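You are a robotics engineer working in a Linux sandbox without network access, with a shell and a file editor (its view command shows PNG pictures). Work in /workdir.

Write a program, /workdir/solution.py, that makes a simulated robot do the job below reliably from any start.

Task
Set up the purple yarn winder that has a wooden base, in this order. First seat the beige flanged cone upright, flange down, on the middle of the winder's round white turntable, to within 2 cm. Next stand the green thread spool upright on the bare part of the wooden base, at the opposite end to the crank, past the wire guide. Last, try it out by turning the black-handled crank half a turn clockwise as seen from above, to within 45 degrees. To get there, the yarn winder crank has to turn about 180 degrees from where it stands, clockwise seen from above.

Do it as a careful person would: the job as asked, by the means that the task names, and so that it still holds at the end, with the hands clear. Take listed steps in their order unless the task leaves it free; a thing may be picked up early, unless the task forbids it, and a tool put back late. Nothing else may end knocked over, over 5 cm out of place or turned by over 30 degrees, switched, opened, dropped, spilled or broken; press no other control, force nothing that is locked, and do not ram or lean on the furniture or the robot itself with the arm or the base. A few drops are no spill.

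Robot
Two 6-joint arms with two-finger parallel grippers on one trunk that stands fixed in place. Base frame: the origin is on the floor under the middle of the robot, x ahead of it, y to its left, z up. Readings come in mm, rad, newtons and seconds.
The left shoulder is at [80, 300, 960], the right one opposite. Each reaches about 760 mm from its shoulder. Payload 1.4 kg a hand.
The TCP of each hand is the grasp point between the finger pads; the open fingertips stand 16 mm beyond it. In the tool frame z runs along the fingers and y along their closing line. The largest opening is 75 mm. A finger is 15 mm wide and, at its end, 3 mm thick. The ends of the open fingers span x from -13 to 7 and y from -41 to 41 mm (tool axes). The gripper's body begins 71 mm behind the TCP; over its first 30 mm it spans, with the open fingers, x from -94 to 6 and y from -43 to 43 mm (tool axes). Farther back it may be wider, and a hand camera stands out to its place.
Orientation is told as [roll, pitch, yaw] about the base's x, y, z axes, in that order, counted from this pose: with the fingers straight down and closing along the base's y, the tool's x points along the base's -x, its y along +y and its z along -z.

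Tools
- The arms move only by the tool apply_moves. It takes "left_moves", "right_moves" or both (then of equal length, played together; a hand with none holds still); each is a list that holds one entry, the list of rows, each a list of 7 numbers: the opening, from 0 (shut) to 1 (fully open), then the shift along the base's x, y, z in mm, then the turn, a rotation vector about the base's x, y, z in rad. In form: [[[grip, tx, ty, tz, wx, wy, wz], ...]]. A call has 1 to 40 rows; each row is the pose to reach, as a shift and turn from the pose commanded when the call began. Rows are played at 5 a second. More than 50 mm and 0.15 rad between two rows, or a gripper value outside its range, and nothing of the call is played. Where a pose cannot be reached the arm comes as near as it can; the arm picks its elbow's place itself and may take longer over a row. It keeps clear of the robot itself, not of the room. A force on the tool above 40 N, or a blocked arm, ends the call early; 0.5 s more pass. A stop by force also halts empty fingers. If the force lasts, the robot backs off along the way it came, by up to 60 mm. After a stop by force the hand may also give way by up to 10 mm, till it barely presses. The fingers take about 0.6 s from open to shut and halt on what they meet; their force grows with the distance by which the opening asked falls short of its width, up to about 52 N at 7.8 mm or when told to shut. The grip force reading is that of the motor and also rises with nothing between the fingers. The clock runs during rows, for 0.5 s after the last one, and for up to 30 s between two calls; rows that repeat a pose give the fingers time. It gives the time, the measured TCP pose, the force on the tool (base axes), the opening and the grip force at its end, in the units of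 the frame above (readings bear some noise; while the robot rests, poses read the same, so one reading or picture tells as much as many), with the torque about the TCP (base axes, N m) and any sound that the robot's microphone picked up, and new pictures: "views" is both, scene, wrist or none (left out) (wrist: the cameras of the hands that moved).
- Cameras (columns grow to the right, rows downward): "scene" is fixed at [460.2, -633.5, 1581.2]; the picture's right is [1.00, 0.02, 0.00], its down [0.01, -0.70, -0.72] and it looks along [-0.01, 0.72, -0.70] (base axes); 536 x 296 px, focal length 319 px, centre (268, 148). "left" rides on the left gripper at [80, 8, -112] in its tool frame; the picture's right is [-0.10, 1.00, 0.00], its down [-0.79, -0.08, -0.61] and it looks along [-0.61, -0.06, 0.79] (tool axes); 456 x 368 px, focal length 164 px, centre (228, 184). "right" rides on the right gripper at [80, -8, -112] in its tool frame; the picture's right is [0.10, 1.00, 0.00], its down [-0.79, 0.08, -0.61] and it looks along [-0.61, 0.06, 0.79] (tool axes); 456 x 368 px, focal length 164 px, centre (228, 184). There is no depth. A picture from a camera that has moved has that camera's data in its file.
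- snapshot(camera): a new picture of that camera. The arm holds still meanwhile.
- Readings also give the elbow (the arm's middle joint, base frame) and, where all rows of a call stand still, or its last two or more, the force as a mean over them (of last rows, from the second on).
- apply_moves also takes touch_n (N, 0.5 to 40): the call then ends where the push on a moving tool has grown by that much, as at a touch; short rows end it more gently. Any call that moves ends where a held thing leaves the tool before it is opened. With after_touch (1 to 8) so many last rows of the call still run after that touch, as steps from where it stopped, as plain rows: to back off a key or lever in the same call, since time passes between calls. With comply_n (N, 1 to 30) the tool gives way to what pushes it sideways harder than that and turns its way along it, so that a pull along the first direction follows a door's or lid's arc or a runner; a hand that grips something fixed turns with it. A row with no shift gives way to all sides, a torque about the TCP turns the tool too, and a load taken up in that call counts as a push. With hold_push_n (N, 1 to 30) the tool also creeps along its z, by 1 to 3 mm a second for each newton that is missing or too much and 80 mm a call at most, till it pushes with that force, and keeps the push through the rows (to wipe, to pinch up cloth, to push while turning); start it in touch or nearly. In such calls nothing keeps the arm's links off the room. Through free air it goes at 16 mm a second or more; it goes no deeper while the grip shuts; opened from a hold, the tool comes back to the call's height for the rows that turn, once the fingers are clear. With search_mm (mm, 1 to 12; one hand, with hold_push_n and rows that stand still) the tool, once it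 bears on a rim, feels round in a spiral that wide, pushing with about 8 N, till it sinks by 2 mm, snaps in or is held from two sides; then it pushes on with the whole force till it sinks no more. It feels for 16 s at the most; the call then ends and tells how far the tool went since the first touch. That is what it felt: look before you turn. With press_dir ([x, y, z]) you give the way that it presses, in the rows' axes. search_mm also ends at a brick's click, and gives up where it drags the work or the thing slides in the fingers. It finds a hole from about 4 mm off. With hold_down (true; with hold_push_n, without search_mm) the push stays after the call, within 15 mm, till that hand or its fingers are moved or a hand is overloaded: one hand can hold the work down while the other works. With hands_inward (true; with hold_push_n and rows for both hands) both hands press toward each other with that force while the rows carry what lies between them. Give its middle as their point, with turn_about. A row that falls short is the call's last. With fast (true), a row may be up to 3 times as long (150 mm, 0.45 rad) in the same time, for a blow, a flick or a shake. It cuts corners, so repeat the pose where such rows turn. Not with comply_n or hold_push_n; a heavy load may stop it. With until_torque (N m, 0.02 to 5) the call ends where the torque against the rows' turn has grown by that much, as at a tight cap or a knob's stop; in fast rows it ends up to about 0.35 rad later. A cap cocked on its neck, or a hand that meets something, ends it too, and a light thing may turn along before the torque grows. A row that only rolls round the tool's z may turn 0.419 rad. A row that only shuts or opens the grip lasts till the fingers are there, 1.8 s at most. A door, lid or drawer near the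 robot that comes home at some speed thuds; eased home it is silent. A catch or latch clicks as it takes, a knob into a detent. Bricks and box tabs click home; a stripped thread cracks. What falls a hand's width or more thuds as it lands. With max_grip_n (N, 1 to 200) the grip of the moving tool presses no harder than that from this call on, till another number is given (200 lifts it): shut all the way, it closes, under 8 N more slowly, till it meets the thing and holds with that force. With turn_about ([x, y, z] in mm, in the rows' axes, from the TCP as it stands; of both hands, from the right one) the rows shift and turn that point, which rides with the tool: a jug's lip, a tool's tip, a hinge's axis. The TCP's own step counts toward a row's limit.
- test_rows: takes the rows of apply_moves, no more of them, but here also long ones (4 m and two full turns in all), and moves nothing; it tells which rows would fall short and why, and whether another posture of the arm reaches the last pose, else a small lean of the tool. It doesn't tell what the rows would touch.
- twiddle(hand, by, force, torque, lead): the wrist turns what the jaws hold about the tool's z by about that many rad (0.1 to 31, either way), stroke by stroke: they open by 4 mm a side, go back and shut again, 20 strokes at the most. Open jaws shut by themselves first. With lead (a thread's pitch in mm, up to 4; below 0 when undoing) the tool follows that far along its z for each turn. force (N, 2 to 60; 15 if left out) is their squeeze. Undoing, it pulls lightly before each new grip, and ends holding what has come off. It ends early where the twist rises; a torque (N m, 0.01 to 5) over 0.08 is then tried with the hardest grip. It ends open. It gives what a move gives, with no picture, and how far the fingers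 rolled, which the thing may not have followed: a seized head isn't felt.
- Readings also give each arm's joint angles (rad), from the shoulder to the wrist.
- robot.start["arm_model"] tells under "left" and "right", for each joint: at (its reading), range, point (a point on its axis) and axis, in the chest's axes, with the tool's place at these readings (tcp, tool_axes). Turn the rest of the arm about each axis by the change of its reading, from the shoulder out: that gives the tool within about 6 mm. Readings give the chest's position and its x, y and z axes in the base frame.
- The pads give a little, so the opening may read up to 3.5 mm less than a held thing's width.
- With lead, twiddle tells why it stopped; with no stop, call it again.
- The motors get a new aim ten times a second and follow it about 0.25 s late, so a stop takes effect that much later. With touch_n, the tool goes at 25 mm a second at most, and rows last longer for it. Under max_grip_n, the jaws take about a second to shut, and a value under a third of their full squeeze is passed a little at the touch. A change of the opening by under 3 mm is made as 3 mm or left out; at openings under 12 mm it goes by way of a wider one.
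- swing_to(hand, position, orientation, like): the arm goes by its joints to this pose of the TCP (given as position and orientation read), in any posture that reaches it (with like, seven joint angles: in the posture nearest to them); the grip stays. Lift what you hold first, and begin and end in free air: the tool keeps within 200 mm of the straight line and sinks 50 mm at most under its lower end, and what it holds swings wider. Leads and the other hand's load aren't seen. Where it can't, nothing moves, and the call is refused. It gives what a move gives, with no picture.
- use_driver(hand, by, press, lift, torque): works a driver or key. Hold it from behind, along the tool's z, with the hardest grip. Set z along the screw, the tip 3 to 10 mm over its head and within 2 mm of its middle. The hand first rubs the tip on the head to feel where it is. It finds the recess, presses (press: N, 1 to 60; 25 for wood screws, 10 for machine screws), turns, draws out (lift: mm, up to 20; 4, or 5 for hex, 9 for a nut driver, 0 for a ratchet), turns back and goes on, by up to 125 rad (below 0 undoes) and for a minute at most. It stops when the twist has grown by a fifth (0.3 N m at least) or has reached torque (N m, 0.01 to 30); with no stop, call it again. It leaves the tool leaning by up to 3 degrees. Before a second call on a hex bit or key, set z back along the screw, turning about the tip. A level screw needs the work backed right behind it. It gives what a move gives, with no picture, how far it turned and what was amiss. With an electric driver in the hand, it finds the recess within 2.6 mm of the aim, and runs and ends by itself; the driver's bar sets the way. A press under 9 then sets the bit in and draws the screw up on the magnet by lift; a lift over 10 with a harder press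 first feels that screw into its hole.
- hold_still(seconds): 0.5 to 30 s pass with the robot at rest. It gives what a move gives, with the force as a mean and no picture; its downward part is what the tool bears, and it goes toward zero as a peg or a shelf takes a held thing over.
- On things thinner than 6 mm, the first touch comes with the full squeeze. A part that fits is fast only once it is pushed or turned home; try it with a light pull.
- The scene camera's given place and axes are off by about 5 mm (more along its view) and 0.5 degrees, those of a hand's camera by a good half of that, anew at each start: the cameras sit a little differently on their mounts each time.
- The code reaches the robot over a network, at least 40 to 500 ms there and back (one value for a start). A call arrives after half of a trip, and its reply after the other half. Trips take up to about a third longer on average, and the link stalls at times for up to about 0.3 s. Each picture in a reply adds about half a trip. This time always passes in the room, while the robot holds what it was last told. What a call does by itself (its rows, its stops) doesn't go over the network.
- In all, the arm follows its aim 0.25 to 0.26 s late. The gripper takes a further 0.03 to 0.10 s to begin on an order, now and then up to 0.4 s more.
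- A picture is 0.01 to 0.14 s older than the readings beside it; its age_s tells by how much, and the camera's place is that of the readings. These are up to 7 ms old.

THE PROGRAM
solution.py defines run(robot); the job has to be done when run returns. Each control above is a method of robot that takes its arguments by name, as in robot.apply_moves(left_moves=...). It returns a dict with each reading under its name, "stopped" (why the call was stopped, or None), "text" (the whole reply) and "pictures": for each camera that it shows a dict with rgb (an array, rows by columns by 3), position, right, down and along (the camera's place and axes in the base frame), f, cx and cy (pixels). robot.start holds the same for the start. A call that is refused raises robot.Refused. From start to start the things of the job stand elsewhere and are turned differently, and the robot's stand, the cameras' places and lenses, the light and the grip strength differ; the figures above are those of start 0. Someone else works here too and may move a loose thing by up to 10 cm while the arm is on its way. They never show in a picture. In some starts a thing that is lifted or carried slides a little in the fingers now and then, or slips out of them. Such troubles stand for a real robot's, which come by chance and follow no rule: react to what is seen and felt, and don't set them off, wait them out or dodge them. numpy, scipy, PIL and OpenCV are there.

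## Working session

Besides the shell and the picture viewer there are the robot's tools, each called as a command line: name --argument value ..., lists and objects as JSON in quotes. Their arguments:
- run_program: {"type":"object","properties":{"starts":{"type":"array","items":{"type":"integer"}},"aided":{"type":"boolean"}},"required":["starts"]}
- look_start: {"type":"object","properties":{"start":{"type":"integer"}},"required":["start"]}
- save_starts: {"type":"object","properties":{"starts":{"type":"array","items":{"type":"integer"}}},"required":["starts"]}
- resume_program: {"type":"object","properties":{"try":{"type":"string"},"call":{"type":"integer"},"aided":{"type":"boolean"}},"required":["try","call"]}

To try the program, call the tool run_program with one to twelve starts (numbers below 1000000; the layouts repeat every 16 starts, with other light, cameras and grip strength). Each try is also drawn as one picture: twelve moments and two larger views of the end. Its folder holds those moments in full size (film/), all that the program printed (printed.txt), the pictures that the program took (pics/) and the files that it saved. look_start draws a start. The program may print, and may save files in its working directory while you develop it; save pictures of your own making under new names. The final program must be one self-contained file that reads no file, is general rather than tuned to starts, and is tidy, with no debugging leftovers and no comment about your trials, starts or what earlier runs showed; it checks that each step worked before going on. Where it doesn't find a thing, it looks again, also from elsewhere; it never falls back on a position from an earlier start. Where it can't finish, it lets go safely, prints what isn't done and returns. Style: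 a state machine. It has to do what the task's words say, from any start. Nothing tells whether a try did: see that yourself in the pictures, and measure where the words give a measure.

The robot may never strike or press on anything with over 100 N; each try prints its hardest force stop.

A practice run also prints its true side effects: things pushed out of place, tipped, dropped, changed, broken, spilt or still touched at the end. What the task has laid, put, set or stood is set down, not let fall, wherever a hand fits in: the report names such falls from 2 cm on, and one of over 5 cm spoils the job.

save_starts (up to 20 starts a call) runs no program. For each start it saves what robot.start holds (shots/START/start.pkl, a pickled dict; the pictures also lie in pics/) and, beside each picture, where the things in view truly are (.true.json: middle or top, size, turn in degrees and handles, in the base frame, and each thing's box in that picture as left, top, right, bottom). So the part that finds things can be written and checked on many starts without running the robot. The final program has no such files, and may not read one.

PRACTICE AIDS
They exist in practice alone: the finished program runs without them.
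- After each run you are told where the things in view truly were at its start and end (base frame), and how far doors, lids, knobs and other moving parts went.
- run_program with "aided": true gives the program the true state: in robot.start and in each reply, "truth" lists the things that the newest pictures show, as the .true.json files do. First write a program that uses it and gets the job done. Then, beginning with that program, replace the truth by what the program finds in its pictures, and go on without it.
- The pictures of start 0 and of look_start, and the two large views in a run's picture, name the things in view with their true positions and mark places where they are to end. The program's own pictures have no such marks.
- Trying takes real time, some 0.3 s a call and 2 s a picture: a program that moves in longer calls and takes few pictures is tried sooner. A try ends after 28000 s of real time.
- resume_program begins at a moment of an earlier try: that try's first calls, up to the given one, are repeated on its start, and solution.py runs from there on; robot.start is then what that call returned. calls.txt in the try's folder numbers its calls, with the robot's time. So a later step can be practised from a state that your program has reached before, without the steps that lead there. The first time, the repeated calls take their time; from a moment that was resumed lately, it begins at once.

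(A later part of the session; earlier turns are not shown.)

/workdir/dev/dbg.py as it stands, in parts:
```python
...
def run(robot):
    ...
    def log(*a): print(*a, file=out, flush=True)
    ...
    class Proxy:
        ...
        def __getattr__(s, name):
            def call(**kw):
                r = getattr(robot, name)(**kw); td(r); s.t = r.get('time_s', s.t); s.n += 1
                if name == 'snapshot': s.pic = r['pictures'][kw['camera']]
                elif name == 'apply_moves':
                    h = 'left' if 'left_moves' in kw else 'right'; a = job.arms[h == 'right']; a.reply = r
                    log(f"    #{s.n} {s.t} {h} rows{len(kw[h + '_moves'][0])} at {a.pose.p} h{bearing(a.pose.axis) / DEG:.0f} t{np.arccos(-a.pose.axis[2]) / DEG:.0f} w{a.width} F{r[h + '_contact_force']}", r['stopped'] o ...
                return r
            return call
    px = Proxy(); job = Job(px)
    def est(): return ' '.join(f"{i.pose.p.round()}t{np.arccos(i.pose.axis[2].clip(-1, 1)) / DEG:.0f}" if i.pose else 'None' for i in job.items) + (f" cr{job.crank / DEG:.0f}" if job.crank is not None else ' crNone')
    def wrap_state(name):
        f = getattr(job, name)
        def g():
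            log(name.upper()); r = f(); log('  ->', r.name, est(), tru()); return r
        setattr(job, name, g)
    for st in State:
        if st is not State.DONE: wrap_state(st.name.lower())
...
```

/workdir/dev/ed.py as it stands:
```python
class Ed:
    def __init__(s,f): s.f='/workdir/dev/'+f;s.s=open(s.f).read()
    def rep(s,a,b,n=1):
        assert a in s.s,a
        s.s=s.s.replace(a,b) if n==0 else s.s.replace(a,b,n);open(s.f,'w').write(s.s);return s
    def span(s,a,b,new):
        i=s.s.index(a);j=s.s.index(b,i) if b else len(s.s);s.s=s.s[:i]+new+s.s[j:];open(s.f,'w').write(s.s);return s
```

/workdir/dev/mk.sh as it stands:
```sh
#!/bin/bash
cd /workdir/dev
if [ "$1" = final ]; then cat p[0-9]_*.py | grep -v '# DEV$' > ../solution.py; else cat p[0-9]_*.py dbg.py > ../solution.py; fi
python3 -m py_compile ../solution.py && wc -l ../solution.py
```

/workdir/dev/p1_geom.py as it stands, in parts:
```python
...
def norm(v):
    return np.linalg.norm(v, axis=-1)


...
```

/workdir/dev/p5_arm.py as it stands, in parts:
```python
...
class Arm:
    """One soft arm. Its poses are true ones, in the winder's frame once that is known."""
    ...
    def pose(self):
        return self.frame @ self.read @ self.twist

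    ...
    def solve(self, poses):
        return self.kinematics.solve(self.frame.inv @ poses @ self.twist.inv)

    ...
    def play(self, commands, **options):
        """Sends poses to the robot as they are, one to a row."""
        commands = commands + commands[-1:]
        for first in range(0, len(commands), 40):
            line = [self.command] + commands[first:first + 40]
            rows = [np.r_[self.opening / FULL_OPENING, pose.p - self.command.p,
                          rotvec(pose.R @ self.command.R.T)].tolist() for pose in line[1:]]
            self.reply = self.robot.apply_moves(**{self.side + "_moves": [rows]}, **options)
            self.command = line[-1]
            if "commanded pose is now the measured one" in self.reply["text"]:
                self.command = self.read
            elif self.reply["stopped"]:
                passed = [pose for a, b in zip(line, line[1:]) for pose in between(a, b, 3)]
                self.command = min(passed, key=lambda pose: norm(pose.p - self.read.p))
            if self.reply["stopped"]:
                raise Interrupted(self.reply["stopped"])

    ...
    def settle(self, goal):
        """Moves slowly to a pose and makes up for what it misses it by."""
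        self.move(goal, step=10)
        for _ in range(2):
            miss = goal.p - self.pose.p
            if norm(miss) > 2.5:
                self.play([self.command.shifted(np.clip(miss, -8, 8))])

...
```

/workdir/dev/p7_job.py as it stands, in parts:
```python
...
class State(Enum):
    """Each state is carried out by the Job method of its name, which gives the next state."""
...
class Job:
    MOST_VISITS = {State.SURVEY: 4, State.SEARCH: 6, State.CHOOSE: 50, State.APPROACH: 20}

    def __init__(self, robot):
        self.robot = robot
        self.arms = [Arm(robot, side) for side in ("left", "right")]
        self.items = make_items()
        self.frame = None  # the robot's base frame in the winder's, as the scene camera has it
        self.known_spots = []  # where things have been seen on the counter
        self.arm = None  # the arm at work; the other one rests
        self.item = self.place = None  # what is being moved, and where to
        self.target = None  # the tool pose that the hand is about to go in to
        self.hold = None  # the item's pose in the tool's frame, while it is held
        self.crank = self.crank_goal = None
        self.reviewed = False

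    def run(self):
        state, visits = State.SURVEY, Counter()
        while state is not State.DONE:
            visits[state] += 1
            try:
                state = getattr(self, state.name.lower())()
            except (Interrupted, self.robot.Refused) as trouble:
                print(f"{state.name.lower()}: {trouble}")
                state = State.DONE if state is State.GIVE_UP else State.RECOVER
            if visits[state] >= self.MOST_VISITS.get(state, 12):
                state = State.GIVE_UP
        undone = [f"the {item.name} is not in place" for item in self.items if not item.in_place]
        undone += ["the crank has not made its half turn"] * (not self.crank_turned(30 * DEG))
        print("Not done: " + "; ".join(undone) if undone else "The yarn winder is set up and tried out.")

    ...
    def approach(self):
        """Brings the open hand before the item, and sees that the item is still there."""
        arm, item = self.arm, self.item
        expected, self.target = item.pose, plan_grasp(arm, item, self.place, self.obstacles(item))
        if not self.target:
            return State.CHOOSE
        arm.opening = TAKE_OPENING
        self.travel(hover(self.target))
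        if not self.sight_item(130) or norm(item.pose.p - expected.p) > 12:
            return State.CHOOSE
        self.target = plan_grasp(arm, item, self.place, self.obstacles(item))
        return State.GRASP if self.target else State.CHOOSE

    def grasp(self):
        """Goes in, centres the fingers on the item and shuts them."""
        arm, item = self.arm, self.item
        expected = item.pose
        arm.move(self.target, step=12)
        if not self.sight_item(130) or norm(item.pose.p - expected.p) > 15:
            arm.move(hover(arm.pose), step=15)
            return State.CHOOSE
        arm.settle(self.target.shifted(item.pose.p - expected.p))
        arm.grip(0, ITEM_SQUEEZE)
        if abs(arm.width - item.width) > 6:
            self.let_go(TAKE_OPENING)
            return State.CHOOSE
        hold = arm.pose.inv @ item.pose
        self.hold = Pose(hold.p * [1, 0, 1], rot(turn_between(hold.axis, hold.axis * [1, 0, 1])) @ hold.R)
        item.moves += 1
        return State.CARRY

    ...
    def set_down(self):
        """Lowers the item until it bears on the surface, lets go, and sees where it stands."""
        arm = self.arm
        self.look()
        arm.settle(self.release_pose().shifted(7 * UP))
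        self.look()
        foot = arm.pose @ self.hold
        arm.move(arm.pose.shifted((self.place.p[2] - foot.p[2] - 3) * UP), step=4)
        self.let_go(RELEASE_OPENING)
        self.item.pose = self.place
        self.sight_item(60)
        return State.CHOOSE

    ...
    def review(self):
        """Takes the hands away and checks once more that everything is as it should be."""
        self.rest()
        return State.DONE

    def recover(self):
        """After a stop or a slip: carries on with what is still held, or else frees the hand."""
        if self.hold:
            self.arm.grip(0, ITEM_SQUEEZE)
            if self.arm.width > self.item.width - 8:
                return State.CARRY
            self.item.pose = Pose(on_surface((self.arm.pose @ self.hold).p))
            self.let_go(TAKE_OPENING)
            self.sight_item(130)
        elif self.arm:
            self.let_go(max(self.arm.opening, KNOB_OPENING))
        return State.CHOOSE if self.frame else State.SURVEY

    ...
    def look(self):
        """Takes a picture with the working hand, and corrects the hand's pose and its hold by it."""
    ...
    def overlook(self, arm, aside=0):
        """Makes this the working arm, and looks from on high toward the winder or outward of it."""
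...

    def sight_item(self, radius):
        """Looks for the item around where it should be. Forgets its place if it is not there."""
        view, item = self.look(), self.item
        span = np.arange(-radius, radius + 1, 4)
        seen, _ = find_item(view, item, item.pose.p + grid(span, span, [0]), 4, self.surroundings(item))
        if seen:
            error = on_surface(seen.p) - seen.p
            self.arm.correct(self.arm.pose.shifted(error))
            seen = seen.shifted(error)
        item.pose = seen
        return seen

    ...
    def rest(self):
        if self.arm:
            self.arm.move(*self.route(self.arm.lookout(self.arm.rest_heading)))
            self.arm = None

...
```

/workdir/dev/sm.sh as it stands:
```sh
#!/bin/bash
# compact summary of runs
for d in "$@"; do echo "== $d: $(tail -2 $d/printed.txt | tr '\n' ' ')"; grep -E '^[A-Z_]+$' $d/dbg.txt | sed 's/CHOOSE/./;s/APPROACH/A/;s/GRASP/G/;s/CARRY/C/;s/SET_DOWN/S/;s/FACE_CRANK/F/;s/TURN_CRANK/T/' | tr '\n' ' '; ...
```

```bash
cd /workdir/runs && grep -r -i -B2 -A3 "out of reach" */printed.txt | cut -c1-420 | head -40; python3 - <<'E'
import pickle
L=pickle.load(open('/workdir/runs/002_start0/log.pkl','rb'))
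def walk(x):
    if isinstance(x,dict):
        if 'text' in x and 'out of reach' in x['text']: print(repr(x.get('stopped')),x['text'][:900]);print('--')
        for y in x.values(): walk(y)
    elif isinstance(x,(list,tuple)):
        for y in x: walk(y)
walk(L)
E
```

```text
002_start0/printed.txt-right_joint angles: [-0.003, 0.447, 0.0, 1.185, 1.529, 1.574, -0.003]
002_start0/printed.txt-right_elbow: [194.2, -300.0, 1198.0]
002_start0/printed.txt:right hand out of reach, approached as far as the arm can: row 4 (row 4: joint 4 at its end (1 is at the shoulder); short by 17.0 mm and 0.0 rad)
002_start0/printed.txt-right joints allow a turn about the tool's z of: [2.094, -2.094]
002_start0/printed.txt-chest position: [-0.1, 0.2, 960.1]
002_start0/printed.txt-chest axes: [[1.0, 0.0, 0.0], [0.0, 1.0, 0.0], [0.0, 0.0, 1.0]]
None time_s: 1.4
left_position: [398.0, 297.2, 884.7]
left_orientation: [-0.009, -0.004, -0.009]
left_contact_force: [-0.7, 0.0, 0.5]
left_torque: [0.03, -0.01, -0.01]
left_grip_width: 75.0
left_gripper_force: 0.0
left_joint angles: [0.005, 0.466, 0.0, 1.628, 1.044, 1.562, -0.005]
left_elbow: [198.9, 298.9, 1196.0]
right_position: [394.1, -301.7, 1003.6]
right_orientation: [-0.003, 0.019, 0.002]
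right_contact_force: [-1.8, -0.8, -2.3]
right_torque: [-0.01, -0.04, 0.03]
right_grip_width: 75.0
right_gripper_force: 0.1
right_joint angles: [-0.003, 0.447, 0.0, 1.185, 1.529, 1.574, -0.003]
right_elbow: [194.2, -300.0, 1198.0]
right hand out of reach, approached as far as the arm can: row 4 (row 4: joint 4 at its end (1 is at the shoulder); short by 17.0 mm and 0.0 rad)
right joints allow a turn about the tool's z of: [2.094, -2.094]
chest position: [-0.1, 0.2, 960.1]
chest axes: [[1.0, 0.0, 0.0], 
--
None time_s: 2.7
left_position: [398.8, 297.1, 1008.7]
left_orientation: [-0.009, -0.007, -0.01]
left_contact_force: [-1.8, -0.3, -1.6]
left_torque: [0.01, -0.04, 0.01]
left_grip_width: 75.0
left_gripper_force: 0.0
left_joint angles: [0.005, 0.449, 0.0, 1.157, 1.531, 1.562, -0.005]
left_elbow: [194.0, 299.1, 1198.1]
left hand out of reach, approached as far as the arm can: row 4 (row 4: joint 4 at its end (1 is at the shoulder); short by 11.0 mm and 0.0 rad)
right_position: [394.1, -301.7, 1003.6]
right_orientation: [-0.004, 0.017, 0.002]
right_contact_force: [-3.5, -0.5, -2.1]
right_torque: [0.01, 0.0, 0.02]
right_grip_width: 75.0
right_gripper_force: 0.0
right_joint angles: [-0.003, 0.447, 0.0, 1.185, 1.527, 1.574, -0.003]
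right_elbow: [194.2, -300.0, 1198.0]
left joints allow a turn about the tool's z of: [2.094, -2.094]
chest position: [-0.1, 0.2, 960.1]
chest axes: [[1.0, 0.0, 0.0], [0.0
--
```

```bash
cd /workdir/dev && python3 - <<'E'
from ed import Ed
Ed('p5_arm.py').rep('''if "commanded pose is now the measured one" in self.reply["text"]:''','''if any(words in self.reply["text"] for words in ("out of reach", "now the measured one")):''')
e=Ed('p7_job.py')
e.rep('''        self.crank = self.crank_goal = None
        self.reviewed = False
''','''        self.crank = self.crank_goal = None
        self.knob_hold = None  # the tool's pose in the knob's frame, while it is led
        self.winder_seen = False  # whether the latest look has confirmed the winder's place
''')
e.rep('''                state = State.DONE if state is State.GIVE_UP else State.RECOVER
            if visits[state] >= self.MOST_VISITS.get(state, 12):
                state = State.GIVE_UP
''','''                state = State.GIVE_UP if state is State.GIVE_UP else State.RECOVER
            if visits[state] >= self.MOST_VISITS.get(state, 12):
                print(f"{state.name.lower()}: tried too often")
                state = State.DONE if state is State.GIVE_UP else State.GIVE_UP
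''').rep('State.APPROACH: 20}','State.APPROACH: 20, State.GIVE_UP: 3}')
e.rep('''norm(item.pose.p - expected.p) > 15:''','''norm(item.pose.p - expected.p) > 22:''')
e.span('''        """Takes the hands away and checks once more''','''    def recover''','''        """Checks once more that the items are in place, and takes the hands away."""
        view = self.overlook(self.arm or self.arms[1])
        for item in self.items:
            self.sight(item, view, 40)
        if not all(item.in_place for item in self.items):
            return State.CHOOSE
        self.rest()
        return State.DONE

''')
e.rep('''    def sight_item(self, radius):
        """Looks for the item around where it should be. Forgets its place if it is not there."""
        view, item = self.look(), self.item
''','''    def sight(self, item, view, radius=130):
        """Looks for an item around where it should be. Forgets its place if it is not there."""
''').rep('not self.sight_item(130)','not self.sight(item, self.look())',0).rep('self.sight_item(60)','self.sight(self.item, self.look(), 60)').rep('self.sight_item(130)','self.sight(self.item, self.look())')
d=Ed('dbg.py')
d.rep("""'OUT' * ('out of reach' in r['text']),""","""'OUT' * ('out of reach' in r['text']), f"miss{G[0].p - a.pose.p} room{a.solve(G[0])[1]:.0f}" if G else '',""")
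d.rep("    px = Proxy();","""    G = []; settle = Arm.settle
    def settle2(s, goal):
        G.append(goal)
        try: settle(s, goal)
        finally: G.clear()
    Arm.settle = settle2
    px = Proxy();""")
E
./mk.sh
```

```text
1234 ../solution.py
```

run_program --starts '[17,18,19,21,22,26,27,28]' --aided true

```text
start 17: the program ran to its end; ended at 352 s after 177 calls; force stops 0; side effects: none; picture: runs/013_start17/film.png
truly, at the start (base frame, mm): yarn cone middle [632.0, -201.0, 922.0], turned 10.0 degrees; yarn winder spindle top [665.0, 155.0, 955.0], turned -179.0 degrees; thread spool middle [787.0, -261.0, 915.0], turned 64.0 degrees; yarn winder's yarn stand top [668.0, 30.0, 903.0], turned -179.0 degrees; yarn winder crank middle [632.0, 249.0, 971.0], turned to -0.0 degrees (shut 0.0, open 360.0); tumble dryer start button middle [574.0, -238.0, 767.0], slid to -0.0 (shut 0.0, open 2.0); tumble dryer power button middle [571.0, -133.0, 767.0], slid to -0.0 (shut 0.0, open 2.0); tumble dryer water tank middle [637.0, 207.0, 775.0], slid to 0.0 (shut 0.0, open 200.0); yarn winder middle [665.0, 140.0, 958.0], turned -179.0 degrees; yarn winder spindle middle [665.0, 155.0, 952.0], turned to -0.0 degrees (shut 0.0, open 360.0); washing machine soap drawer middle [682.0, -435.0, 776.0], slid to 0.0 (shut 0.0, open 200.0); tumble dryer program dial middle [559.0, 22.0, 783.0], turned to -0.0 degrees (shut 0.0, open 315.0); stain brush middle [681.0, -500.0, 904.0], turned -89.0 degrees; washing machine program dial middle [595.0, -617.0, 783.0], turned to -0.0 degrees (shut 0.0, open 315.0); flannel middle [735.0, 510.0, 889.0], its own corners [[867.0, 647.0, 890.0], [607.0, 644.0, 890.0], [607.0, 381.0, 890.0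], [867.0, 384.0, 890.0]], 100% lying open
truly, at the end (base frame, mm): yarn cone middle [665.0, 158.0, 990.0], turned 40.0 degrees; yarn winder spindle top [664.0, 155.0, 955.0], turned -165.0 degrees; thread spool middle [667.0, 27.0, 931.0], turned 96.0 degrees; yarn winder's yarn stand top [668.0, 30.0, 903.0], turned -179.0 degrees; yarn winder crank middle [692.0, 254.0, 971.0], turned to 173.2 degrees (shut 0.0, open 360.0); stain brush middle [681.0, -500.0, 904.0], turned -89.0 degrees; yarn winder spindle middle [664.0, 155.0, 952.0], turned to 346.5 degrees (shut 0.0, open 360.0); tumble dryer start button middle [574.0, -238.0, 767.0], slid to -0.0 (shut 0.0, open 2.0); yarn winder middle [665.0, 140.0, 958.0], turned -179.0 degrees; flannel middle [735.0, 510.0, 889.0], its own corners [[867.0, 647.0, 890.0], [607.0, 644.0, 890.0], [607.0, 381.0, 890.0], [867.0, 384.0, 890.0]], 100% lying open; washing machine program dial middle [595.0, -617.0, 783.0], turned to -0.0 degrees (shut 0.0, open 315.0); sponge middle [684.0, -650.0, 903.0]; washing machine soap drawer middle [682.0, -435.0, 776.0], slid to 0.0 (shut 0.0, open 200.0); tumble dryer water tank middle [637.0, 207.0, 775.0], slid to 0.0 (shut 0.0, open 200.0)
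truly, parts that move: yarn winder crank turns from 0 (shut) to 360 (open) degrees: -0 at the start, -0 to 173.2 on the way, 173.2 at the end; tumble dryer start button slides from 0 (shut) to 2 (open) mm: -0 at the start, -0 to -0 on the way, -0 at the end; tumble dryer power button slides from 0 (shut) to 2 (open) mm: -0 at the start, -0 to -0 on the way, -0 at the end; tumble dryer water tank slides from 0 (shut) to 200 (open) mm: 0 at the start, 0 to 0 on the way, 0 at the end; yarn winder spindle turns from 0 (shut) to 360 (open) degrees: -0 at the start, -0 to 249 on the way, 248.7 at the end; washing machine soap drawer slides from 0 (shut) to 200 (open) mm: 0 at the start, 0 to 0 on the way, 0 at the end; tumble dryer program dial turns from 0 (shut) to 315 (open) degrees: -0 at the start, -0 to -0 on the way, -0 at the end; washing machine program dial turns from 0 (shut) to 315 (open) degrees: -0 at the start, -0 to -0 on the way, -0 at the end
The yarn winder is set up and tried out.
est [12. 16. 68.]t0 [   2. -114.   16.]t0 cr173 calls 177 t 352.0

start 18: the program ran to its end; ended at 210 s after 134 calls; force stops 0; side effects: none; picture: runs/013_start18/film.png
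truly, at the start (base frame, mm): yarn cone middle [478.0, -202.0, 914.0], turned 169.0 degrees; yarn winder spindle top [619.0, 59.0, 947.0], turned 174.0 degrees; thread spool middle [615.0, -206.0, 907.0], turned -171.0 degrees; yarn winder's yarn stand top [605.0, -65.0, 895.0], turned 174.0 degrees; yarn winder crank middle [599.0, 157.0, 964.0], turned to -0.0 degrees (shut 0.0, open 360.0); tumble dryer start button middle [475.0, -317.0, 760.0], slid to -0.0 (shut 0.0, open 2.0); tumble dryer program dial middle [496.0, -58.0, 776.0], turned to -0.0 degrees (shut 0.0, open 315.0); tumble dryer water tank middle [599.0, 115.0, 768.0], slid to 0.0 (shut 0.0, open 200.0); washing machine soap drawer middle [556.0, -527.0, 769.0], slid to 0.0 (shut 0.0, open 200.0); yarn winder middle [617.0, 44.0, 951.0], turned 174.0 degrees; stain brush middle [545.0, -592.0, 896.0], turned -96.0 degrees; yarn winder spindle middle [619.0, 59.0, 944.0], turned to -0.0 degrees (shut 0.0, open 360.0); flannel middle [736.0, 402.0, 882.0], its own corners [[887.0, 519.0, 882.0], [629.0, 552.0, 882.0], [592.0, 292.0, 882.0], [850.0, 259.0, 882.0]], 100% lying open; washing machine program dial middle [444.0, -696.0, 776.0], turned to -0.0 degrees (shut 0.0, open 315.0); bar of laundry soap middle [707.0, -580.0, 893.0], turned -96.0 degrees
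truly, at the end (base frame, mm): yarn cone middle [618.0, 59.0, 982.0], turned -155.0 degrees; yarn winder spindle top [618.0, 59.0, 947.0], turned -159.0 degrees; thread spool middle [602.0, -69.0, 923.0], turned -143.0 degrees; yarn winder's yarn stand top [604.0, -65.0, 895.0], turned 174.0 degrees; yarn winder crank middle [659.0, 157.0, 964.0], turned to 166.1 degrees (shut 0.0, open 360.0); stain brush middle [545.0, -592.0, 896.0], turned -96.0 degrees; washing machine soap drawer middle [556.0, -527.0, 769.0], slid to 0.0 (shut 0.0, open 200.0); sponge middle [528.0, -741.0, 895.0]; flannel middle [736.0, 402.0, 882.0], its own corners [[887.0, 519.0, 882.0], [629.0, 552.0, 882.0], [592.0, 292.0, 882.0], [850.0, 259.0, 882.0]], 100% lying open; washing machine program dial middle [444.0, -696.0, 776.0], turned to -0.0 degrees (shut 0.0, open 315.0); bar of laundry soap middle [707.0, -580.0, 893.0], turned -96.0 degrees; yarn winder spindle middle [618.0, 59.0, 944.0], turned to 332.2 degrees (shut 0.0, open 360.0)
truly, parts that move: yarn winder crank turns from 0 (shut) to 360 (open) degrees: -0 at the start, -0 to 166.1 on the way, 166.1 at the end; tumble dryer start button slides from 0 (shut) to 2 (open) mm: -0 at the start, -0 to -0 on the way, -0 at the end; tumble dryer program dial turns from 0 (shut) to 315 (open) degrees: -0 at the start, -0 to -0 on the way, -0 at the end; tumble dryer water tank slides from 0 (shut) to 200 (open) mm: 0 at the start, 0 to 0 on the way, 0 at the end; washing machine soap drawer slides from 0 (shut) to 200 (open) mm: 0 at the start, 0 to 0 on the way, 0 at the end; yarn winder spindle turns from 0 (shut) to 360 (open) degrees: -0 at the start, -0 to 120.4 on the way, 120.4 at the end; washing machine program dial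 turns from 0 (shut) to 315 (open) degrees: -0 at the start, -0 to -0 on the way, -0 at the end; tumble dryer power button slides from 0 (shut) to 2 (open) mm: -0 at the start, -0 to -0 on the way, -0 at the end
The yarn winder is set up and tried out.
est [-2. 16. 68.]t0 [  -6. -111.   16.]t0 cr167 calls 134 t 210.2

start 19: the program ran to its end; ended at 218 s after 120 calls; force stops 0; side effects: none; picture: runs/013_start19/film.png
truly, at the start (base frame, mm): yarn cone middle [626.0, -179.0, 910.0], turned -115.0 degrees; yarn winder spindle top [617.0, 45.0, 943.0], turned 178.0 degrees; thread spool middle [621.0, -352.0, 903.0], turned 59.0 degrees; yarn winder's yarn stand top [612.0, -80.0, 891.0], turned 178.0 degrees; yarn winder crank middle [589.0, 141.0, 959.0], turned to -0.0 degrees (shut 0.0, open 360.0); tumble dryer start button middle [503.0, -328.0, 755.0], slid to -0.0 (shut 0.0, open 2.0); tumble dryer power button middle [506.0, -223.0, 755.0], slid to -0.0 (shut 0.0, open 2.0); tumble dryer program dial middle [504.0, -68.0, 771.0], turned to -0.0 degrees (shut 0.0, open 315.0); tumble dryer water tank middle [593.0, 112.0, 763.0], slid to 0.0 (shut 0.0, open 200.0); flannel middle [709.0, 408.0, 877.0], its own corners [[850.0, 537.0, 878.0], [590.0, 550.0, 878.0], [573.0, 288.0, 878.0], [833.0, 274.0, 878.0]], 100% lying open; washing machine soap drawer middle [599.0, -531.0, 764.0], slid to 0.0 (shut 0.0, open 200.0); yarn winder middle [616.0, 30.0, 946.0], turned 178.0 degrees; yarn winder spindle middle [617.0, 45.0, 940.0], turned to -0.0 degrees (shut 0.0, open 360.0); stain brush middle [593.0, -597.0, 892.0], turned -92.0 degrees
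truly, at the end (base frame, mm): yarn cone middle [617.0, 47.0, 978.0], turned -85.0 degrees; yarn winder spindle top [617.0, 45.0, 943.0], turned -157.0 degrees; thread spool middle [608.0, -84.0, 919.0], turned 107.0 degrees; yarn winder's yarn stand top [612.0, -80.0, 891.0], turned 178.0 degrees; yarn winder crank middle [651.0, 145.0, 959.0], turned to 167.7 degrees (shut 0.0, open 360.0); stain brush middle [593.0, -597.0, 892.0], turned -92.0 degrees; tumble dryer start button middle [503.0, -328.0, 755.0], slid to -0.0 (shut 0.0, open 2.0); flannel middle [709.0, 408.0, 877.0], its own corners [[850.0, 537.0, 878.0], [590.0, 550.0, 878.0], [573.0, 288.0, 878.0], [833.0, 274.0, 878.0]], 100% lying open; washing machine soap drawer middle [599.0, -531.0, 764.0], slid to 0.0 (shut 0.0, open 200.0); sponge middle [588.0, -747.0, 891.0]; washing machine program dial middle [501.0, -709.0, 771.0], turned to -0.0 degrees (shut 0.0, open 315.0)
truly, parts that move: yarn winder crank turns from 0 (shut) to 360 (open) degrees: -0 at the start, -0.2 to 167.7 on the way, 167.7 at the end; tumble dryer start button slides from 0 (shut) to 2 (open) mm: -0 at the start, -0 to -0 on the way, -0 at the end; tumble dryer power button slides from 0 (shut) to 2 (open) mm: -0 at the start, -0 to -0 on the way, -0 at the end; tumble dryer program dial turns from 0 (shut) to 315 (open) degrees: -0 at the start, -0 to -0 on the way, -0 at the end; tumble dryer water tank slides from 0 (shut) to 200 (open) mm: 0 at the start, 0 to 0 on the way, 0 at the end; washing machine soap drawer slides from 0 (shut) to 200 (open) mm: 0 at the start, 0 to 0 on the way, 0 at the end; yarn winder spindle turns from 0 (shut) to 360 (open) degrees: -0 at the start, -0.5 to 335.3 on the way, 335.3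 at the end; hand steamer steam switch slides from 0 (shut) to 14 (open) mm: 0 at the start, 0 to 0 on the way, 0 at the end
The yarn winder is set up and tried out.
est [ 1. 18. 68.]t0 [  10. -124.   16.]t0 cr168 calls 120 t 217.7

start 21: the program ran to its end; ended at 168 s after 106 calls; force stops 0; side effects: none; picture: runs/013_start21/film.png
truly, at the start (base frame, mm): yarn cone middle [563.0, -200.0, 908.0], turned -82.0 degrees; yarn winder spindle top [602.0, 208.0, 941.0], turned -174.0 degrees; thread spool middle [643.0, -218.0, 901.0], turned 94.0 degrees; yarn winder's yarn stand top [615.0, 84.0, 889.0], turned -174.0 degrees; yarn winder crank middle [562.0, 300.0, 958.0], turned to -0.0 degrees (shut 0.0, open 360.0); tumble dryer water tank middle [569.0, 280.0, 761.0], slid to 0.0 (shut 0.0, open 200.0); yarn winder middle [604.0, 193.0, 945.0], turned -174.0 degrees; yarn winder spindle middle [602.0, 208.0, 938.0], turned to -0.0 degrees (shut 0.0, open 360.0); tumble dryer start button middle [541.0, -169.0, 754.0], slid to -0.0 (shut 0.0, open 2.0); tumble dryer program dial middle [506.0, 89.0, 770.0], turned to -0.0 degrees (shut 0.0, open 315.0); stain brush middle [668.0, -422.0, 890.0], turned -84.0 degrees; washing machine soap drawer middle [664.0, -357.0, 763.0], slid to 0.0 (shut 0.0, open 200.0); tumble dryer power button middle [530.0, -65.0, 754.0], slid to -0.0 (shut 0.0, open 2.0); washing machine program dial middle [592.0, -546.0, 770.0], turned to -0.0 degrees (shut 0.0, open 315.0); flannel middle [642.0, 589.0, 876.0], its own corners [[764.0, 736.0, 876.0], [505.0, 713.0, 876.0], [525.0, 451.0, 876.0], [784.0, 474.0, 876.0]], 100% lying open; sponge middle [683.0, -572.0, 889.0]
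truly, at the end (base frame, mm): yarn cone middle [602.0, 208.0, 976.0], turned -60.0 degrees; yarn winder spindle top [602.0, 208.0, 941.0], turned -169.0 degrees; thread spool middle [612.0, 78.0, 917.0], turned 130.0 degrees; yarn winder's yarn stand top [615.0, 84.0, 889.0], turned -174.0 degrees; yarn winder crank middle [623.0, 307.0, 958.0], turned to 177.7 degrees (shut 0.0, open 360.0); yarn winder spindle middle [602.0, 208.0, 938.0], turned to 355.4 degrees (shut 0.0, open 360.0); yarn winder middle [604.0, 193.0, 945.0], turned -174.0 degrees; stain brush middle [668.0, -422.0, 890.0], turned -84.0 degrees; flannel middle [642.0, 589.0, 876.0], its own corners [[764.0, 736.0, 876.0], [505.0, 713.0, 876.0], [525.0, 451.0, 876.0], [784.0, 474.0, 876.0]], 100% lying open; tumble dryer water tank middle [569.0, 280.0, 761.0], slid to 0.0 (shut 0.0, open 200.0); sponge middle [683.0, -572.0, 889.0]; washing machine program dial middle [592.0, -546.0, 770.0], turned to -0.0 degrees (shut 0.0, open 315.0); washing machine soap drawer middle [664.0, -357.0, 763.0], slid to 0.0 (shut 0.0, open 200.0); tumble dryer start button middle [541.0, -169.0, 754.0], slid to -0.0 (shut 0.0, open 2.0)
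truly, parts that move: yarn winder crank turns from 0 (shut) to 360 (open) degrees: -0 at the start, -1 to 177.7 on the way, 177.7 at the end; tumble dryer water tank slides from 0 (shut) to 200 (open) mm: 0 at the start, 0 to 0 on the way, 0 at the end; yarn winder spindle turns from 0 (shut) to 360 (open) degrees: -0 at the start, -2 to 355.4 on the way, 355.4 at the end; tumble dryer start button slides from 0 (shut) to 2 (open) mm: -0 at the start, -0 to -0 on the way, -0 at the end; tumble dryer program dial turns from 0 (shut) to 315 (open) degrees: -0 at the start, -0 to -0 on the way, -0 at the end; washing machine soap drawer slides from 0 (shut) to 200 (open) mm: 0 at the start, 0 to 0 on the way, 0 at the end; tumble dryer power button slides from 0 (shut) to 2 (open) mm: -0 at the start, -0 to -0 on the way, -0 at the end; washing machine program dial turns from 0 (shut) to 315 (open) degrees: -0 at the start, -0 to -0 on the way, -0 at the end
turn_crank: stopped in row 4 (left hand): the held thing left the tool; the commanded pose is now the measured one
The yarn winder is set up and tried out.
est [-6. 17. 68.]t0 [  15. -128.   16.]t0 cr177 calls 106 t 167.9

start 22: the program ran to its end; ended at 223 s after 140 calls; force stops 0; side effects: none; picture: runs/013_start22/film.png
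truly, at the start (base frame, mm): yarn cone middle [606.0, -210.0, 907.0], turned 10.0 degrees; yarn winder spindle top [643.0, 146.0, 940.0], turned -176.0 degrees; thread spool middle [710.0, -164.0, 900.0], turned 19.0 degrees; yarn winder's yarn stand top [652.0, 21.0, 888.0], turned -176.0 degrees; yarn winder crank middle [605.0, 238.0, 957.0], turned to -0.0 degrees (shut 0.0, open 360.0); tumble dryer start button middle [569.0, -220.0, 752.0], slid to -0.0 (shut 0.0, open 2.0); tumble dryer water tank middle [611.0, 227.0, 760.0], slid to 0.0 (shut 0.0, open 200.0); tumble dryer power button middle [562.0, -116.0, 752.0], slid to -0.0 (shut 0.0, open 2.0); yarn winder middle [644.0, 131.0, 944.0], turned -176.0 degrees; yarn winder spindle middle [643.0, 146.0, 937.0], turned to -0.0 degrees (shut 0.0, open 360.0); tumble dryer program dial middle [542.0, 38.0, 768.0], turned to -0.0 degrees (shut 0.0, open 315.0); washing machine soap drawer middle [687.0, -412.0, 762.0], slid to 0.0 (shut 0.0, open 200.0); stain brush middle [689.0, -477.0, 889.0], turned -86.0 degrees; flannel middle [693.0, 535.0, 875.0], its own corners [[819.0, 678.0, 875.0], [560.0, 662.0, 875.0], [572.0, 400.0, 875.0], [832.0, 415.0, 875.0]], 100% lying open; washing machine program dial middle [609.0, -598.0, 768.0], turned to -0.0 degrees (shut 0.0, open 315.0); sponge middle [700.0, -627.0, 888.0]
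truly, at the end (base frame, mm): yarn cone middle [645.0, 146.0, 975.0], turned 41.0 degrees; yarn winder spindle top [643.0, 146.0, 940.0], turned -151.0 degrees; thread spool middle [652.0, 16.0, 916.0], turned 43.0 degrees; yarn winder's yarn stand top [652.0, 21.0, 888.0], turned -176.0 degrees; yarn winder crank middle [665.0, 249.0, 957.0], turned to 167.6 degrees (shut 0.0, open 360.0); stain brush middle [689.0, -477.0, 889.0], turned -86.0 degrees; flannel middle [693.0, 535.0, 875.0], its own corners [[819.0, 678.0, 875.0], [560.0, 662.0, 875.0], [572.0, 400.0, 875.0], [832.0, 415.0, 875.0]], 100% lying open; yarn winder spindle middle [643.0, 146.0, 937.0], turned to 335.1 degrees (shut 0.0, open 360.0); tumble dryer start button middle [569.0, -220.0, 752.0], slid to -0.0 (shut 0.0, open 2.0); yarn winder middle [644.0, 131.0, 944.0], turned -176.0 degrees; washing machine program dial middle [609.0, -598.0, 768.0], turned to -0.0 degrees (shut 0.0, open 315.0); sponge middle [700.0, -627.0, 888.0]; tumble dryer water tank middle [611.0, 227.0, 760.0], slid to 0.0 (shut 0.0, open 200.0); washing machine soap drawer middle [687.0, -412.0, 762.0], slid to 0.0 (shut 0.0, open 200.0)
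truly, parts that move: yarn winder crank turns from 0 (shut) to 360 (open) degrees: -0 at the start, -0.4 to 167.6 on the way, 167.6 at the end; tumble dryer start button slides from 0 (shut) to 2 (open) mm: -0 at the start, -0 to -0 on the way, -0 at the end; tumble dryer water tank slides from 0 (shut) to 200 (open) mm: 0 at the start, 0 to 0 on the way, 0 at the end; tumble dryer power button slides from 0 (shut) to 2 (open) mm: -0 at the start, -0 to -0 on the way, -0 at the end; yarn winder spindle turns from 0 (shut) to 360 (open) degrees: -0 at the start, -0.8 to 335.1 on the way, 335.1 at the end; tumble dryer program dial turns from 0 (shut) to 315 (open) degrees: -0 at the start, -0 to -0 on the way, -0 at the end; washing machine soap drawer slides from 0 (shut) to 200 (open) mm: 0 at the start, 0 to 0 on the way, 0 at the end; washing machine program dial turns from 0 (shut) to 315 (open) degrees: -0 at the start, -0 to -0 on the way, -0 at the end
The yarn winder is set up and tried out.
est [-1. 16. 68.]t0 [  16. -127.   16.]t0 cr167 calls 140 t 222.8

start 26: the program ran to its end; ended at 195 s after 129 calls; force stops 0; side effects: none; picture: runs/013_start26/film.png
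truly, at the start (base frame, mm): yarn cone middle [552.0, -148.0, 924.0], turned 109.0 degrees; yarn winder spindle top [660.0, 93.0, 957.0], turned 177.0 degrees; thread spool middle [746.0, -298.0, 917.0], turned 21.0 degrees; yarn winder's yarn stand top [654.0, -32.0, 905.0], turned 177.0 degrees; yarn winder crank middle [634.0, 190.0, 974.0], turned to -0.0 degrees (shut 0.0, open 360.0); tumble dryer start button middle [543.0, -264.0, 770.0], slid to -0.0 (shut 0.0, open 2.0); tumble dryer power button middle [547.0, -159.0, 770.0], slid to -0.0 (shut 0.0, open 2.0); tumble dryer water tank middle [638.0, 176.0, 778.0], slid to 0.0 (shut 0.0, open 200.0); washing machine soap drawer middle [636.0, -468.0, 779.0], slid to 0.0 (shut 0.0, open 200.0); yarn winder middle [659.0, 78.0, 961.0], turned 177.0 degrees; stain brush middle [630.0, -533.0, 906.0], turned -93.0 degrees; yarn winder spindle middle [660.0, 93.0, 954.0], turned to -0.0 degrees (shut 0.0, open 360.0); tumble dryer program dial middle [547.0, -4.0, 786.0], turned to -0.0 degrees (shut 0.0, open 315.0); washing machine program dial middle [536.0, -644.0, 786.0], turned to -0.0 degrees (shut 0.0, open 315.0); flannel middle [757.0, 471.0, 892.0], its own corners [[899.0, 598.0, 892.0], [639.0, 614.0, 892.0], [620.0, 352.0, 892.0], [879.0, 335.0, 892.0]], 100% lying open; sponge middle [623.0, -683.0, 905.0]
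truly, at the end (base frame, mm): yarn cone middle [658.0, 95.0, 992.0], turned 134.0 degrees; yarn winder spindle top [660.0, 93.0, 957.0], turned -162.0 degrees; thread spool middle [651.0, -34.0, 933.0], turned 56.0 degrees; yarn winder's yarn stand top [654.0, -32.0, 905.0], turned 177.0 degrees; yarn winder crank middle [695.0, 192.0, 974.0], turned to 169.7 degrees (shut 0.0, open 360.0); stain brush middle [630.0, -533.0, 906.0], turned -93.0 degrees; tumble dryer start button middle [543.0, -264.0, 770.0], slid to -0.0 (shut 0.0, open 2.0); washing machine soap drawer middle [636.0, -468.0, 779.0], slid to 0.0 (shut 0.0, open 200.0); washing machine program dial middle [536.0, -644.0, 786.0], turned to -0.0 degrees (shut 0.0, open 315.0); sponge middle [623.0, -683.0, 905.0]; tumble dryer power button middle [547.0, -159.0, 770.0], slid to -0.0 (shut 0.0, open 2.0); flannel middle [757.0, 471.0, 892.0], its own corners [[899.0, 598.0, 892.0], [639.0, 614.0, 892.0], [620.0, 352.0, 892.0], [879.0, 335.0, 892.0]], 100% lying open
truly, parts that move: yarn winder crank turns from 0 (shut) to 360 (open) degrees: -0 at the start, -1.2 to 169.7 on the way, 169.7 at the end; tumble dryer start button slides from 0 (shut) to 2 (open) mm: -0 at the start, -0 to -0 on the way, -0 at the end; tumble dryer power button slides from 0 (shut) to 2 (open) mm: -0 at the start, -0 to -0 on the way, -0 at the end; tumble dryer water tank slides from 0 (shut) to 200 (open) mm: 0 at the start, 0 to 0 on the way, 0 at the end; washing machine soap drawer slides from 0 (shut) to 200 (open) mm: 0 at the start, 0 to 0 on the way, 0 at the end; yarn winder spindle turns from 0 (shut) to 360 (open) degrees: -0 at the start, -2.5 to 339.5 on the way, 339.5 at the end; tumble dryer program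 dial turns from 0 (shut) to 315 (open) degrees: -0 at the start, -0 to -0 on the way, -0 at the end; washing machine program dial turns from 0 (shut) to 315 (open) degrees: -0 at the start, -0 to -0 on the way, -0 at the end
turn_crank: stopped in row 7 (left hand): the held thing left the tool; the commanded pose is now the measured one
The yarn winder is set up and tried out.
est [ 7. 14. 68.]t0 [  -5. -113.   16.]t0 cr170 calls 129 t 194.8

start 27: the program ran to its end; ended at 329 s after 207 calls; force stops 0; side effects: none; picture: runs/013_start27/film.png
truly, at the start (base frame, mm): yarn cone middle [613.0, -285.0, 915.0], turned 170.0 degrees; yarn winder spindle top [697.0, 110.0, 948.0], turned 180.0 degrees; thread spool middle [725.0, -105.0, 908.0], turned 27.0 degrees; yarn winder's yarn stand top [696.0, -15.0, 896.0], turned 180.0 degrees; yarn winder crank middle [667.0, 205.0, 964.0], turned to -0.0 degrees (shut 0.0, open 360.0); tumble dryer start button middle [593.0, -265.0, 760.0], slid to -0.0 (shut 0.0, open 2.0); tumble dryer power button middle [594.0, -160.0, 760.0], slid to -0.0 (shut 0.0, open 2.0); tumble dryer water tank middle [671.0, 178.0, 768.0], slid to 0.0 (shut 0.0, open 200.0); yarn winder middle [696.0, 95.0, 952.0], turned 180.0 degrees; yarn winder spindle middle [697.0, 110.0, 945.0], turned to -0.0 degrees (shut 0.0, open 360.0); washing machine soap drawer middle [695.0, -465.0, 769.0], slid to 0.0 (shut 0.0, open 200.0); tumble dryer program dial middle [587.0, -5.0, 776.0], turned to -0.0 degrees (shut 0.0, open 315.0); stain brush middle [691.0, -531.0, 897.0], turned -90.0 degrees; washing machine program dial middle [602.0, -645.0, 776.0], turned to -0.0 degrees (shut 0.0, open 315.0); flannel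 middle [778.0, 477.0, 883.0], its own corners [[915.0, 610.0, 883.0], [656.0, 615.0, 883.0], [646.0, 353.0, 883.0], [906.0, 347.0, 883.0]], 100% lying open
truly, at the end (base frame, mm): yarn cone middle [696.0, 113.0, 983.0], turned -73.0 degrees; yarn winder spindle top [696.0, 110.0, 948.0], turned -148.0 degrees; thread spool middle [690.0, -16.0, 924.0], turned 44.0 degrees; yarn winder's yarn stand top [695.0, -15.0, 896.0], turned 180.0 degrees; yarn winder crank middle [726.0, 213.0, 964.0], turned to 164.0 degrees (shut 0.0, open 360.0); stain brush middle [691.0, -531.0, 897.0], turned -90.0 degrees; tumble dryer start button middle [593.0, -265.0, 760.0], slid to -0.0 (shut 0.0, open 2.0); washing machine program dial middle [602.0, -645.0, 776.0], turned to -0.0 degrees (shut 0.0, open 315.0); washing machine soap drawer middle [695.0, -465.0, 769.0], slid to 0.0 (shut 0.0, open 200.0); tumble dryer power button middle [594.0, -160.0, 760.0], slid to -0.0 (shut 0.0, open 2.0); sponge middle [690.0, -681.0, 896.0]
truly, parts that move: yarn winder crank turns from 0 (shut) to 360 (open) degrees: -0 at the start, -0 to 164 on the way, 164 at the end; tumble dryer start button slides from 0 (shut) to 2 (open) mm: -0 at the start, -0 to -0 on the way, -0 at the end; tumble dryer power button slides from 0 (shut) to 2 (open) mm: -0 at the start, -0 to -0 on the way, -0 at the end; tumble dryer water tank slides from 0 (shut) to 200 (open) mm: 0 at the start, 0 to 0 on the way, 0 at the end; yarn winder spindle turns from 0 (shut) to 360 (open) degrees: -0 at the start, -0.1 to 231.7 on the way, 231.4 at the end; washing machine soap drawer slides from 0 (shut) to 200 (open) mm: 0 at the start, 0 to 0 on the way, 0 at the end; tumble dryer program dial turns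 from 0 (shut) to 315 (open) degrees: -0 at the start, -0 to -0 on the way, -0 at the end; washing machine program dial turns from 0 (shut) to 315 (open) degrees: -0 at the start, -0 to -0 on the way, -0 at the end
turn_crank: stopped in row 10 (left hand): the held thing left the tool; the commanded pose is now the measured one
The yarn winder is set up and tried out.
est [ 6. 22. 68.]t0 [  18. -103.   16.]t0 cr169 calls 207 t 328.6

start 28: the program ran to its end; ended at 180 s after 102 calls; force stops 0; side effects: none; picture: runs/013_start28/film.png
truly, at the start (base frame, mm): yarn cone middle [701.0, -263.0, 906.0], turned -179.0 degrees; yarn winder spindle top [632.0, -10.0, 939.0], turned 174.0 degrees; thread spool middle [589.0, -424.0, 899.0], turned -37.0 degrees; yarn winder's yarn stand top [620.0, -135.0, 887.0], turned 174.0 degrees; yarn winder crank middle [611.0, 87.0, 956.0], turned to -0.0 degrees (shut 0.0, open 360.0); tumble dryer power button middle [507.0, -260.0, 752.0], slid to -0.0 (shut 0.0, open 2.0); tumble dryer program dial middle [514.0, -105.0, 768.0], turned to -0.0 degrees (shut 0.0, open 315.0); tumble dryer water tank middle [614.0, 69.0, 760.0], slid to 0.0 (shut 0.0, open 200.0); washing machine soap drawer middle [580.0, -573.0, 761.0], slid to 0.0 (shut 0.0, open 200.0); flannel middle [748.0, 358.0, 874.0], its own corners [[896.0, 477.0, 874.0], [638.0, 506.0, 874.0], [605.0, 246.0, 874.0], [863.0, 216.0, 874.0]], 100% lying open; stain brush middle [570.0, -638.0, 888.0], turned -96.0 degrees; yarn winder spindle middle [632.0, -10.0, 936.0], turned to -0.0 degrees (shut 0.0, open 360.0); yarn winder middle [631.0, -25.0, 943.0], turned 174.0 degrees
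truly, at the end (base frame, mm): yarn cone middle [630.0, -12.0, 974.0], turned -149.0 degrees; yarn winder spindle top [632.0, -11.0, 939.0], turned -179.0 degrees; thread spool middle [621.0, -138.0, 915.0], turned 15.0 degrees; yarn winder's yarn stand top [620.0, -135.0, 887.0], turned 174.0 degrees; yarn winder crank middle [672.0, 83.0, 956.0], turned to 176.7 degrees (shut 0.0, open 360.0); tumble dryer start button middle [496.0, -365.0, 752.0], slid to -0.0 (shut 0.0, open 2.0); stain brush middle [570.0, -638.0, 888.0], turned -96.0 degrees; washing machine soap drawer middle [580.0, -573.0, 761.0], slid to 0.0 (shut 0.0, open 200.0); flannel middle [748.0, 358.0, 874.0], its own corners [[896.0, 477.0, 874.0], [638.0, 506.0, 874.0], [605.0, 246.0, 874.0], [863.0, 216.0, 874.0]], 100% lying open
truly, parts that move: yarn winder crank turns from 0 (shut) to 360 (open) degrees: -0 at the start, -0.3 to 176.7 on the way, 176.7 at the end; tumble dryer power button slides from 0 (shut) to 2 (open) mm: -0 at the start, -0 to -0 on the way, -0 at the end; tumble dryer program dial turns from 0 (shut) to 315 (open) degrees: -0 at the start, -0 to -0 on the way, -0 at the end; tumble dryer water tank slides from 0 (shut) to 200 (open) mm: 0 at the start, 0 to 0 on the way, 0 at the end; washing machine soap drawer slides from 0 (shut) to 200 (open) mm: 0 at the start, 0 to 0 on the way, 0 at the end; yarn winder spindle turns from 0 (shut) to 360 (open) degrees: -0 at the start, -0.6 to 241.5 on the way, 241.5 at the end; tumble dryer start button slides from 0 (shut) to 2 (open) mm: -0 at the start, -0 to -0 on the way, -0 at the end; yarn winder spindle turns from 0 (shut) to 360 (open) degrees: 241.6 at the start, 241.6 to 353.3 on the way, 353.3 at the end
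turn_crank: stopped in row 11 (left hand): the held thing left the tool; the commanded pose is now the measured one
The yarn winder is set up and tried out.
est [ 3. 12. 68.]t0 [  22. -127.   16.]t0 cr176 calls 102 t 179.6
```

```bash
cd /workdir/runs && ../dev/sm.sh 013_* | grep -v '^turn_crank' | cut -c1-260; for s in 17 19 22 28; do grep -A6 '^REVIEW' 013_start$s/dbg.txt | sed -E 's/array//g; s/ +/ /g' | cut -c1-150|head -14; done
```

```text
== 013_start17: The yarn winder is set up and tried out. est [12. 16. 68.]t0 [   2. -114.   16.]t0 cr173 calls 177 t 352.0 
SURVEY SEARCH . A G C S . A . A G C S . A G C S . A G C S . F T T T T . REVIEW . A . REVIEW 
0
== 013_start18: The yarn winder is set up and tried out. est [-2. 16. 68.]t0 [  -6. -111.   16.]t0 cr167 calls 134 t 210.2 
SURVEY SEARCH . A G C S . A . A G C S . F T T T . REVIEW . A . REVIEW . A G C S . REVIEW 
0
== 013_start19: The yarn winder is set up and tried out. est [ 1. 18. 68.]t0 [  10. -124.   16.]t0 cr168 calls 120 t 217.7 
SURVEY SEARCH . A G C S . A G C S . A G C S . F T T T . REVIEW 
0
== 013_start21: The yarn winder is set up and tried out. est [-6. 17. 68.]t0 [  15. -128.   16.]t0 cr177 calls 106 t 167.9 
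SURVEY SEARCH . A G C S . A G C S . F T T T RECOVER . F T . REVIEW 
0
== 013_start22: The yarn winder is set up and tried out. est [-1. 16. 68.]t0 [  16. -127.   16.]t0 cr167 calls 140 t 222.8 
SURVEY SEARCH . A G C S . A G C S . A G C S . F T T T T . REVIEW . A . REVIEW 
0
== 013_start26: The yarn winder is set up and tried out. est [ 7. 14. 68.]t0 [  -5. -113.   16.]t0 cr170 calls 129 t 194.8 
SURVEY SEARCH . A G C S . A . A G C S . F T RECOVER . F . F T T T T . REVIEW . A . REVIEW 
0
== 013_start27: The yarn winder is set up and tried out. est [ 6. 22. 68.]t0 [  18. -103.   16.]t0 cr169 calls 207 t 328.6 
SURVEY SEARCH . A G C S . A . A G C S . A G C S . A G C S . F T RECOVER . F . F T T T . REVIEW . A . REVIEW . A . REVIEW . A . REVIEW . A . REVIEW . A . A . REVIEW 
0
== 013_start28: The yarn winder is set up and tried out. est [ 3. 12. 68.]t0 [  22. -127.   16.]t0 cr176 calls 102 t 179.6 
SURVEY SEARCH . A . A G C S . A G C S . F T T RECOVER . F . F T . REVIEW . A . REVIEW 
0
REVIEW
 #169 335.5 left rows16 at [-285.2 89.5 170.8] h-16 t45 w43.8 F[4.5, -0.2, 3.6] 
 #170 track_winder (([ 0.2, 0.6, -2.4]), ([0.3, 0.2, 0.1])) share=0.96 
 #170 find_item cone [17.7 13.9 66.2] merit=1.37 share=0.93 
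 #170 find_item spool [ 6.9 -117.6 14.9] merit=1.34 share=0.83 
 -> CHOOSE [18. 14. 68.]t0 [ 7. -118. 16.]t0 cr173 TRUE [ 1. 18. 68.]t0 [ -1. -113. 16.]t0 cr173.2 W[665. 140. 887.]
CHOOSE
--
REVIEW
 #175 347.7 left rows15 at [-283.9 84.1 175.3] h-17 t45 w65.8 F[0.4, -0.1, 0.7] 
 #176 track_winder (([ 1.1, -0.8, -1.9]), ([-0.5, -0.1, -0.1])) share=0.96 
 #176 find_item cone [11.6 15.9 66.5] merit=1.36 share=0.89 
 #176 find_item spool [ 1.6 -114.4 17. ] merit=1.35 share=0.88 
 #177 352.0 left rows12 at [-289.4 280.1 173.5] h18 t44 w65.8 F[-1.5, -1.1, -1.7] 
REVIEW
 #118 213.1 left rows15 at [-269. 116.8 191.6] h-25 t47 w43.8 F[3.5, -0.2, 1.7] 
 #119 track_winder (([ 1. , 0.7, -2.7]), ([0. , 0.1, 0.1])) share=0.97 
 #119 find_item cone [ 1.2 17.7 67.8] merit=1.32 share=0.93 
 #119 find_item spool [ 9.8 -124.2 12.5] merit=1.29 share=0.80 
 #120 217.7 left rows15 at [-263.6 375.8 191.8] h21 t46 w43.8 F[-2.5, -1.7, -2.7] 
 -> DONE [ 1. 18. 68.]t0 [ 10. -124. 16.]t0 cr168 TRUE [ 0. 17. 68.]t0 [ -4. -114. 16.]t0 cr167.7 W[616. 30. 875.]
REVIEW
 #132 209.0 left rows15 at [-266.4 85.9 197.9] h-22 t49 w44.2 F[2.3, -0.2, 1.2] 
 #133 track_winder (([ 0.4, -1.3, -2.8]), ([-0.2, 0.1, 0.1])) share=0.96 
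 #133 find_item cone [30.5 5.9 61.2] merit=1.37 share=0.94 
 #133 find_item spool [ -5.8 -112. 19.5] merit=1.36 share=0.89 
 -> CHOOSE [31. 6. 60.]t0 [ -6. -112. 16.]t0 cr167 TRUE [ 2. 15. 68.]t0 [ -0. -115. 16.]t0 cr167.6 W[644. 131. 872.]
CHOOSE
--
REVIEW
 #138 219.3 left rows17 at [-268.1 90.1 196.8] h-20 t48 w66.3 F[2.0, 1.3, 0.5] 
 #139 track_winder (([-0.4, 1.2, -1.1]), ([ 1.5, 0.3, -0.2])) share=0.97 
 #139 find_item cone [-1.3 16.4 68.8] merit=1.37 share=0.39 
 #139 find_item spool [ 15.9 -126.6 10.7] merit=1.32 share=0.86 
 #140 222.8 left rows12 at [-257.9 305.5 199.6] h16 t47 w66.3 F[-1.6, 0.1, -1.3] 
REVIEW
 #94 163.1 left rows17 at [-302.8 129.4 200. ] h-23 t48 w44.2 F[2.2, 0.0, 1.6] 
 #95 track_winder (([ 1.1, -2.8, -3.4]), ([-0.4, 0.2, -0.2])) share=0.97 
 #95 find_item cone [28.3 0.8 61.3] merit=1.30 share=0.33 
 #95 find_item spool [ -3.4 -108.2 19.6] merit=1.29 share=0.84 
 -> CHOOSE [28. 1. 68.]t0 [ -3. -108. 16.]t0 cr176 TRUE [-2. 14. 68.]t0 [ 1. -113. 16.]t0 cr176.7 W[631. -26. 871.]
CHOOSE
--
REVIEW
 #100 174.9 left rows18 at [-302.5 128. 198.2] h-23 t47 w66.3 F[2.6, 0.5, 1.0] 
 #101 track_winder (([ 1.3, -2.5, -1.7]), ([ 0.7, 0.5, -1. ])) share=0.97 
 #101 find_item cone [ 3.4 11.9 67. ] merit=1.32 share=0.88 
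 #101 find_item spool [ 22.2 -126.8 11.1] merit=1.23 share=0.72 
 #102 179.6 left rows16 at [-314.3 412.3 202. ] h27 t47 w66.3 F[-1.1, 0.5, 0.0] 
```

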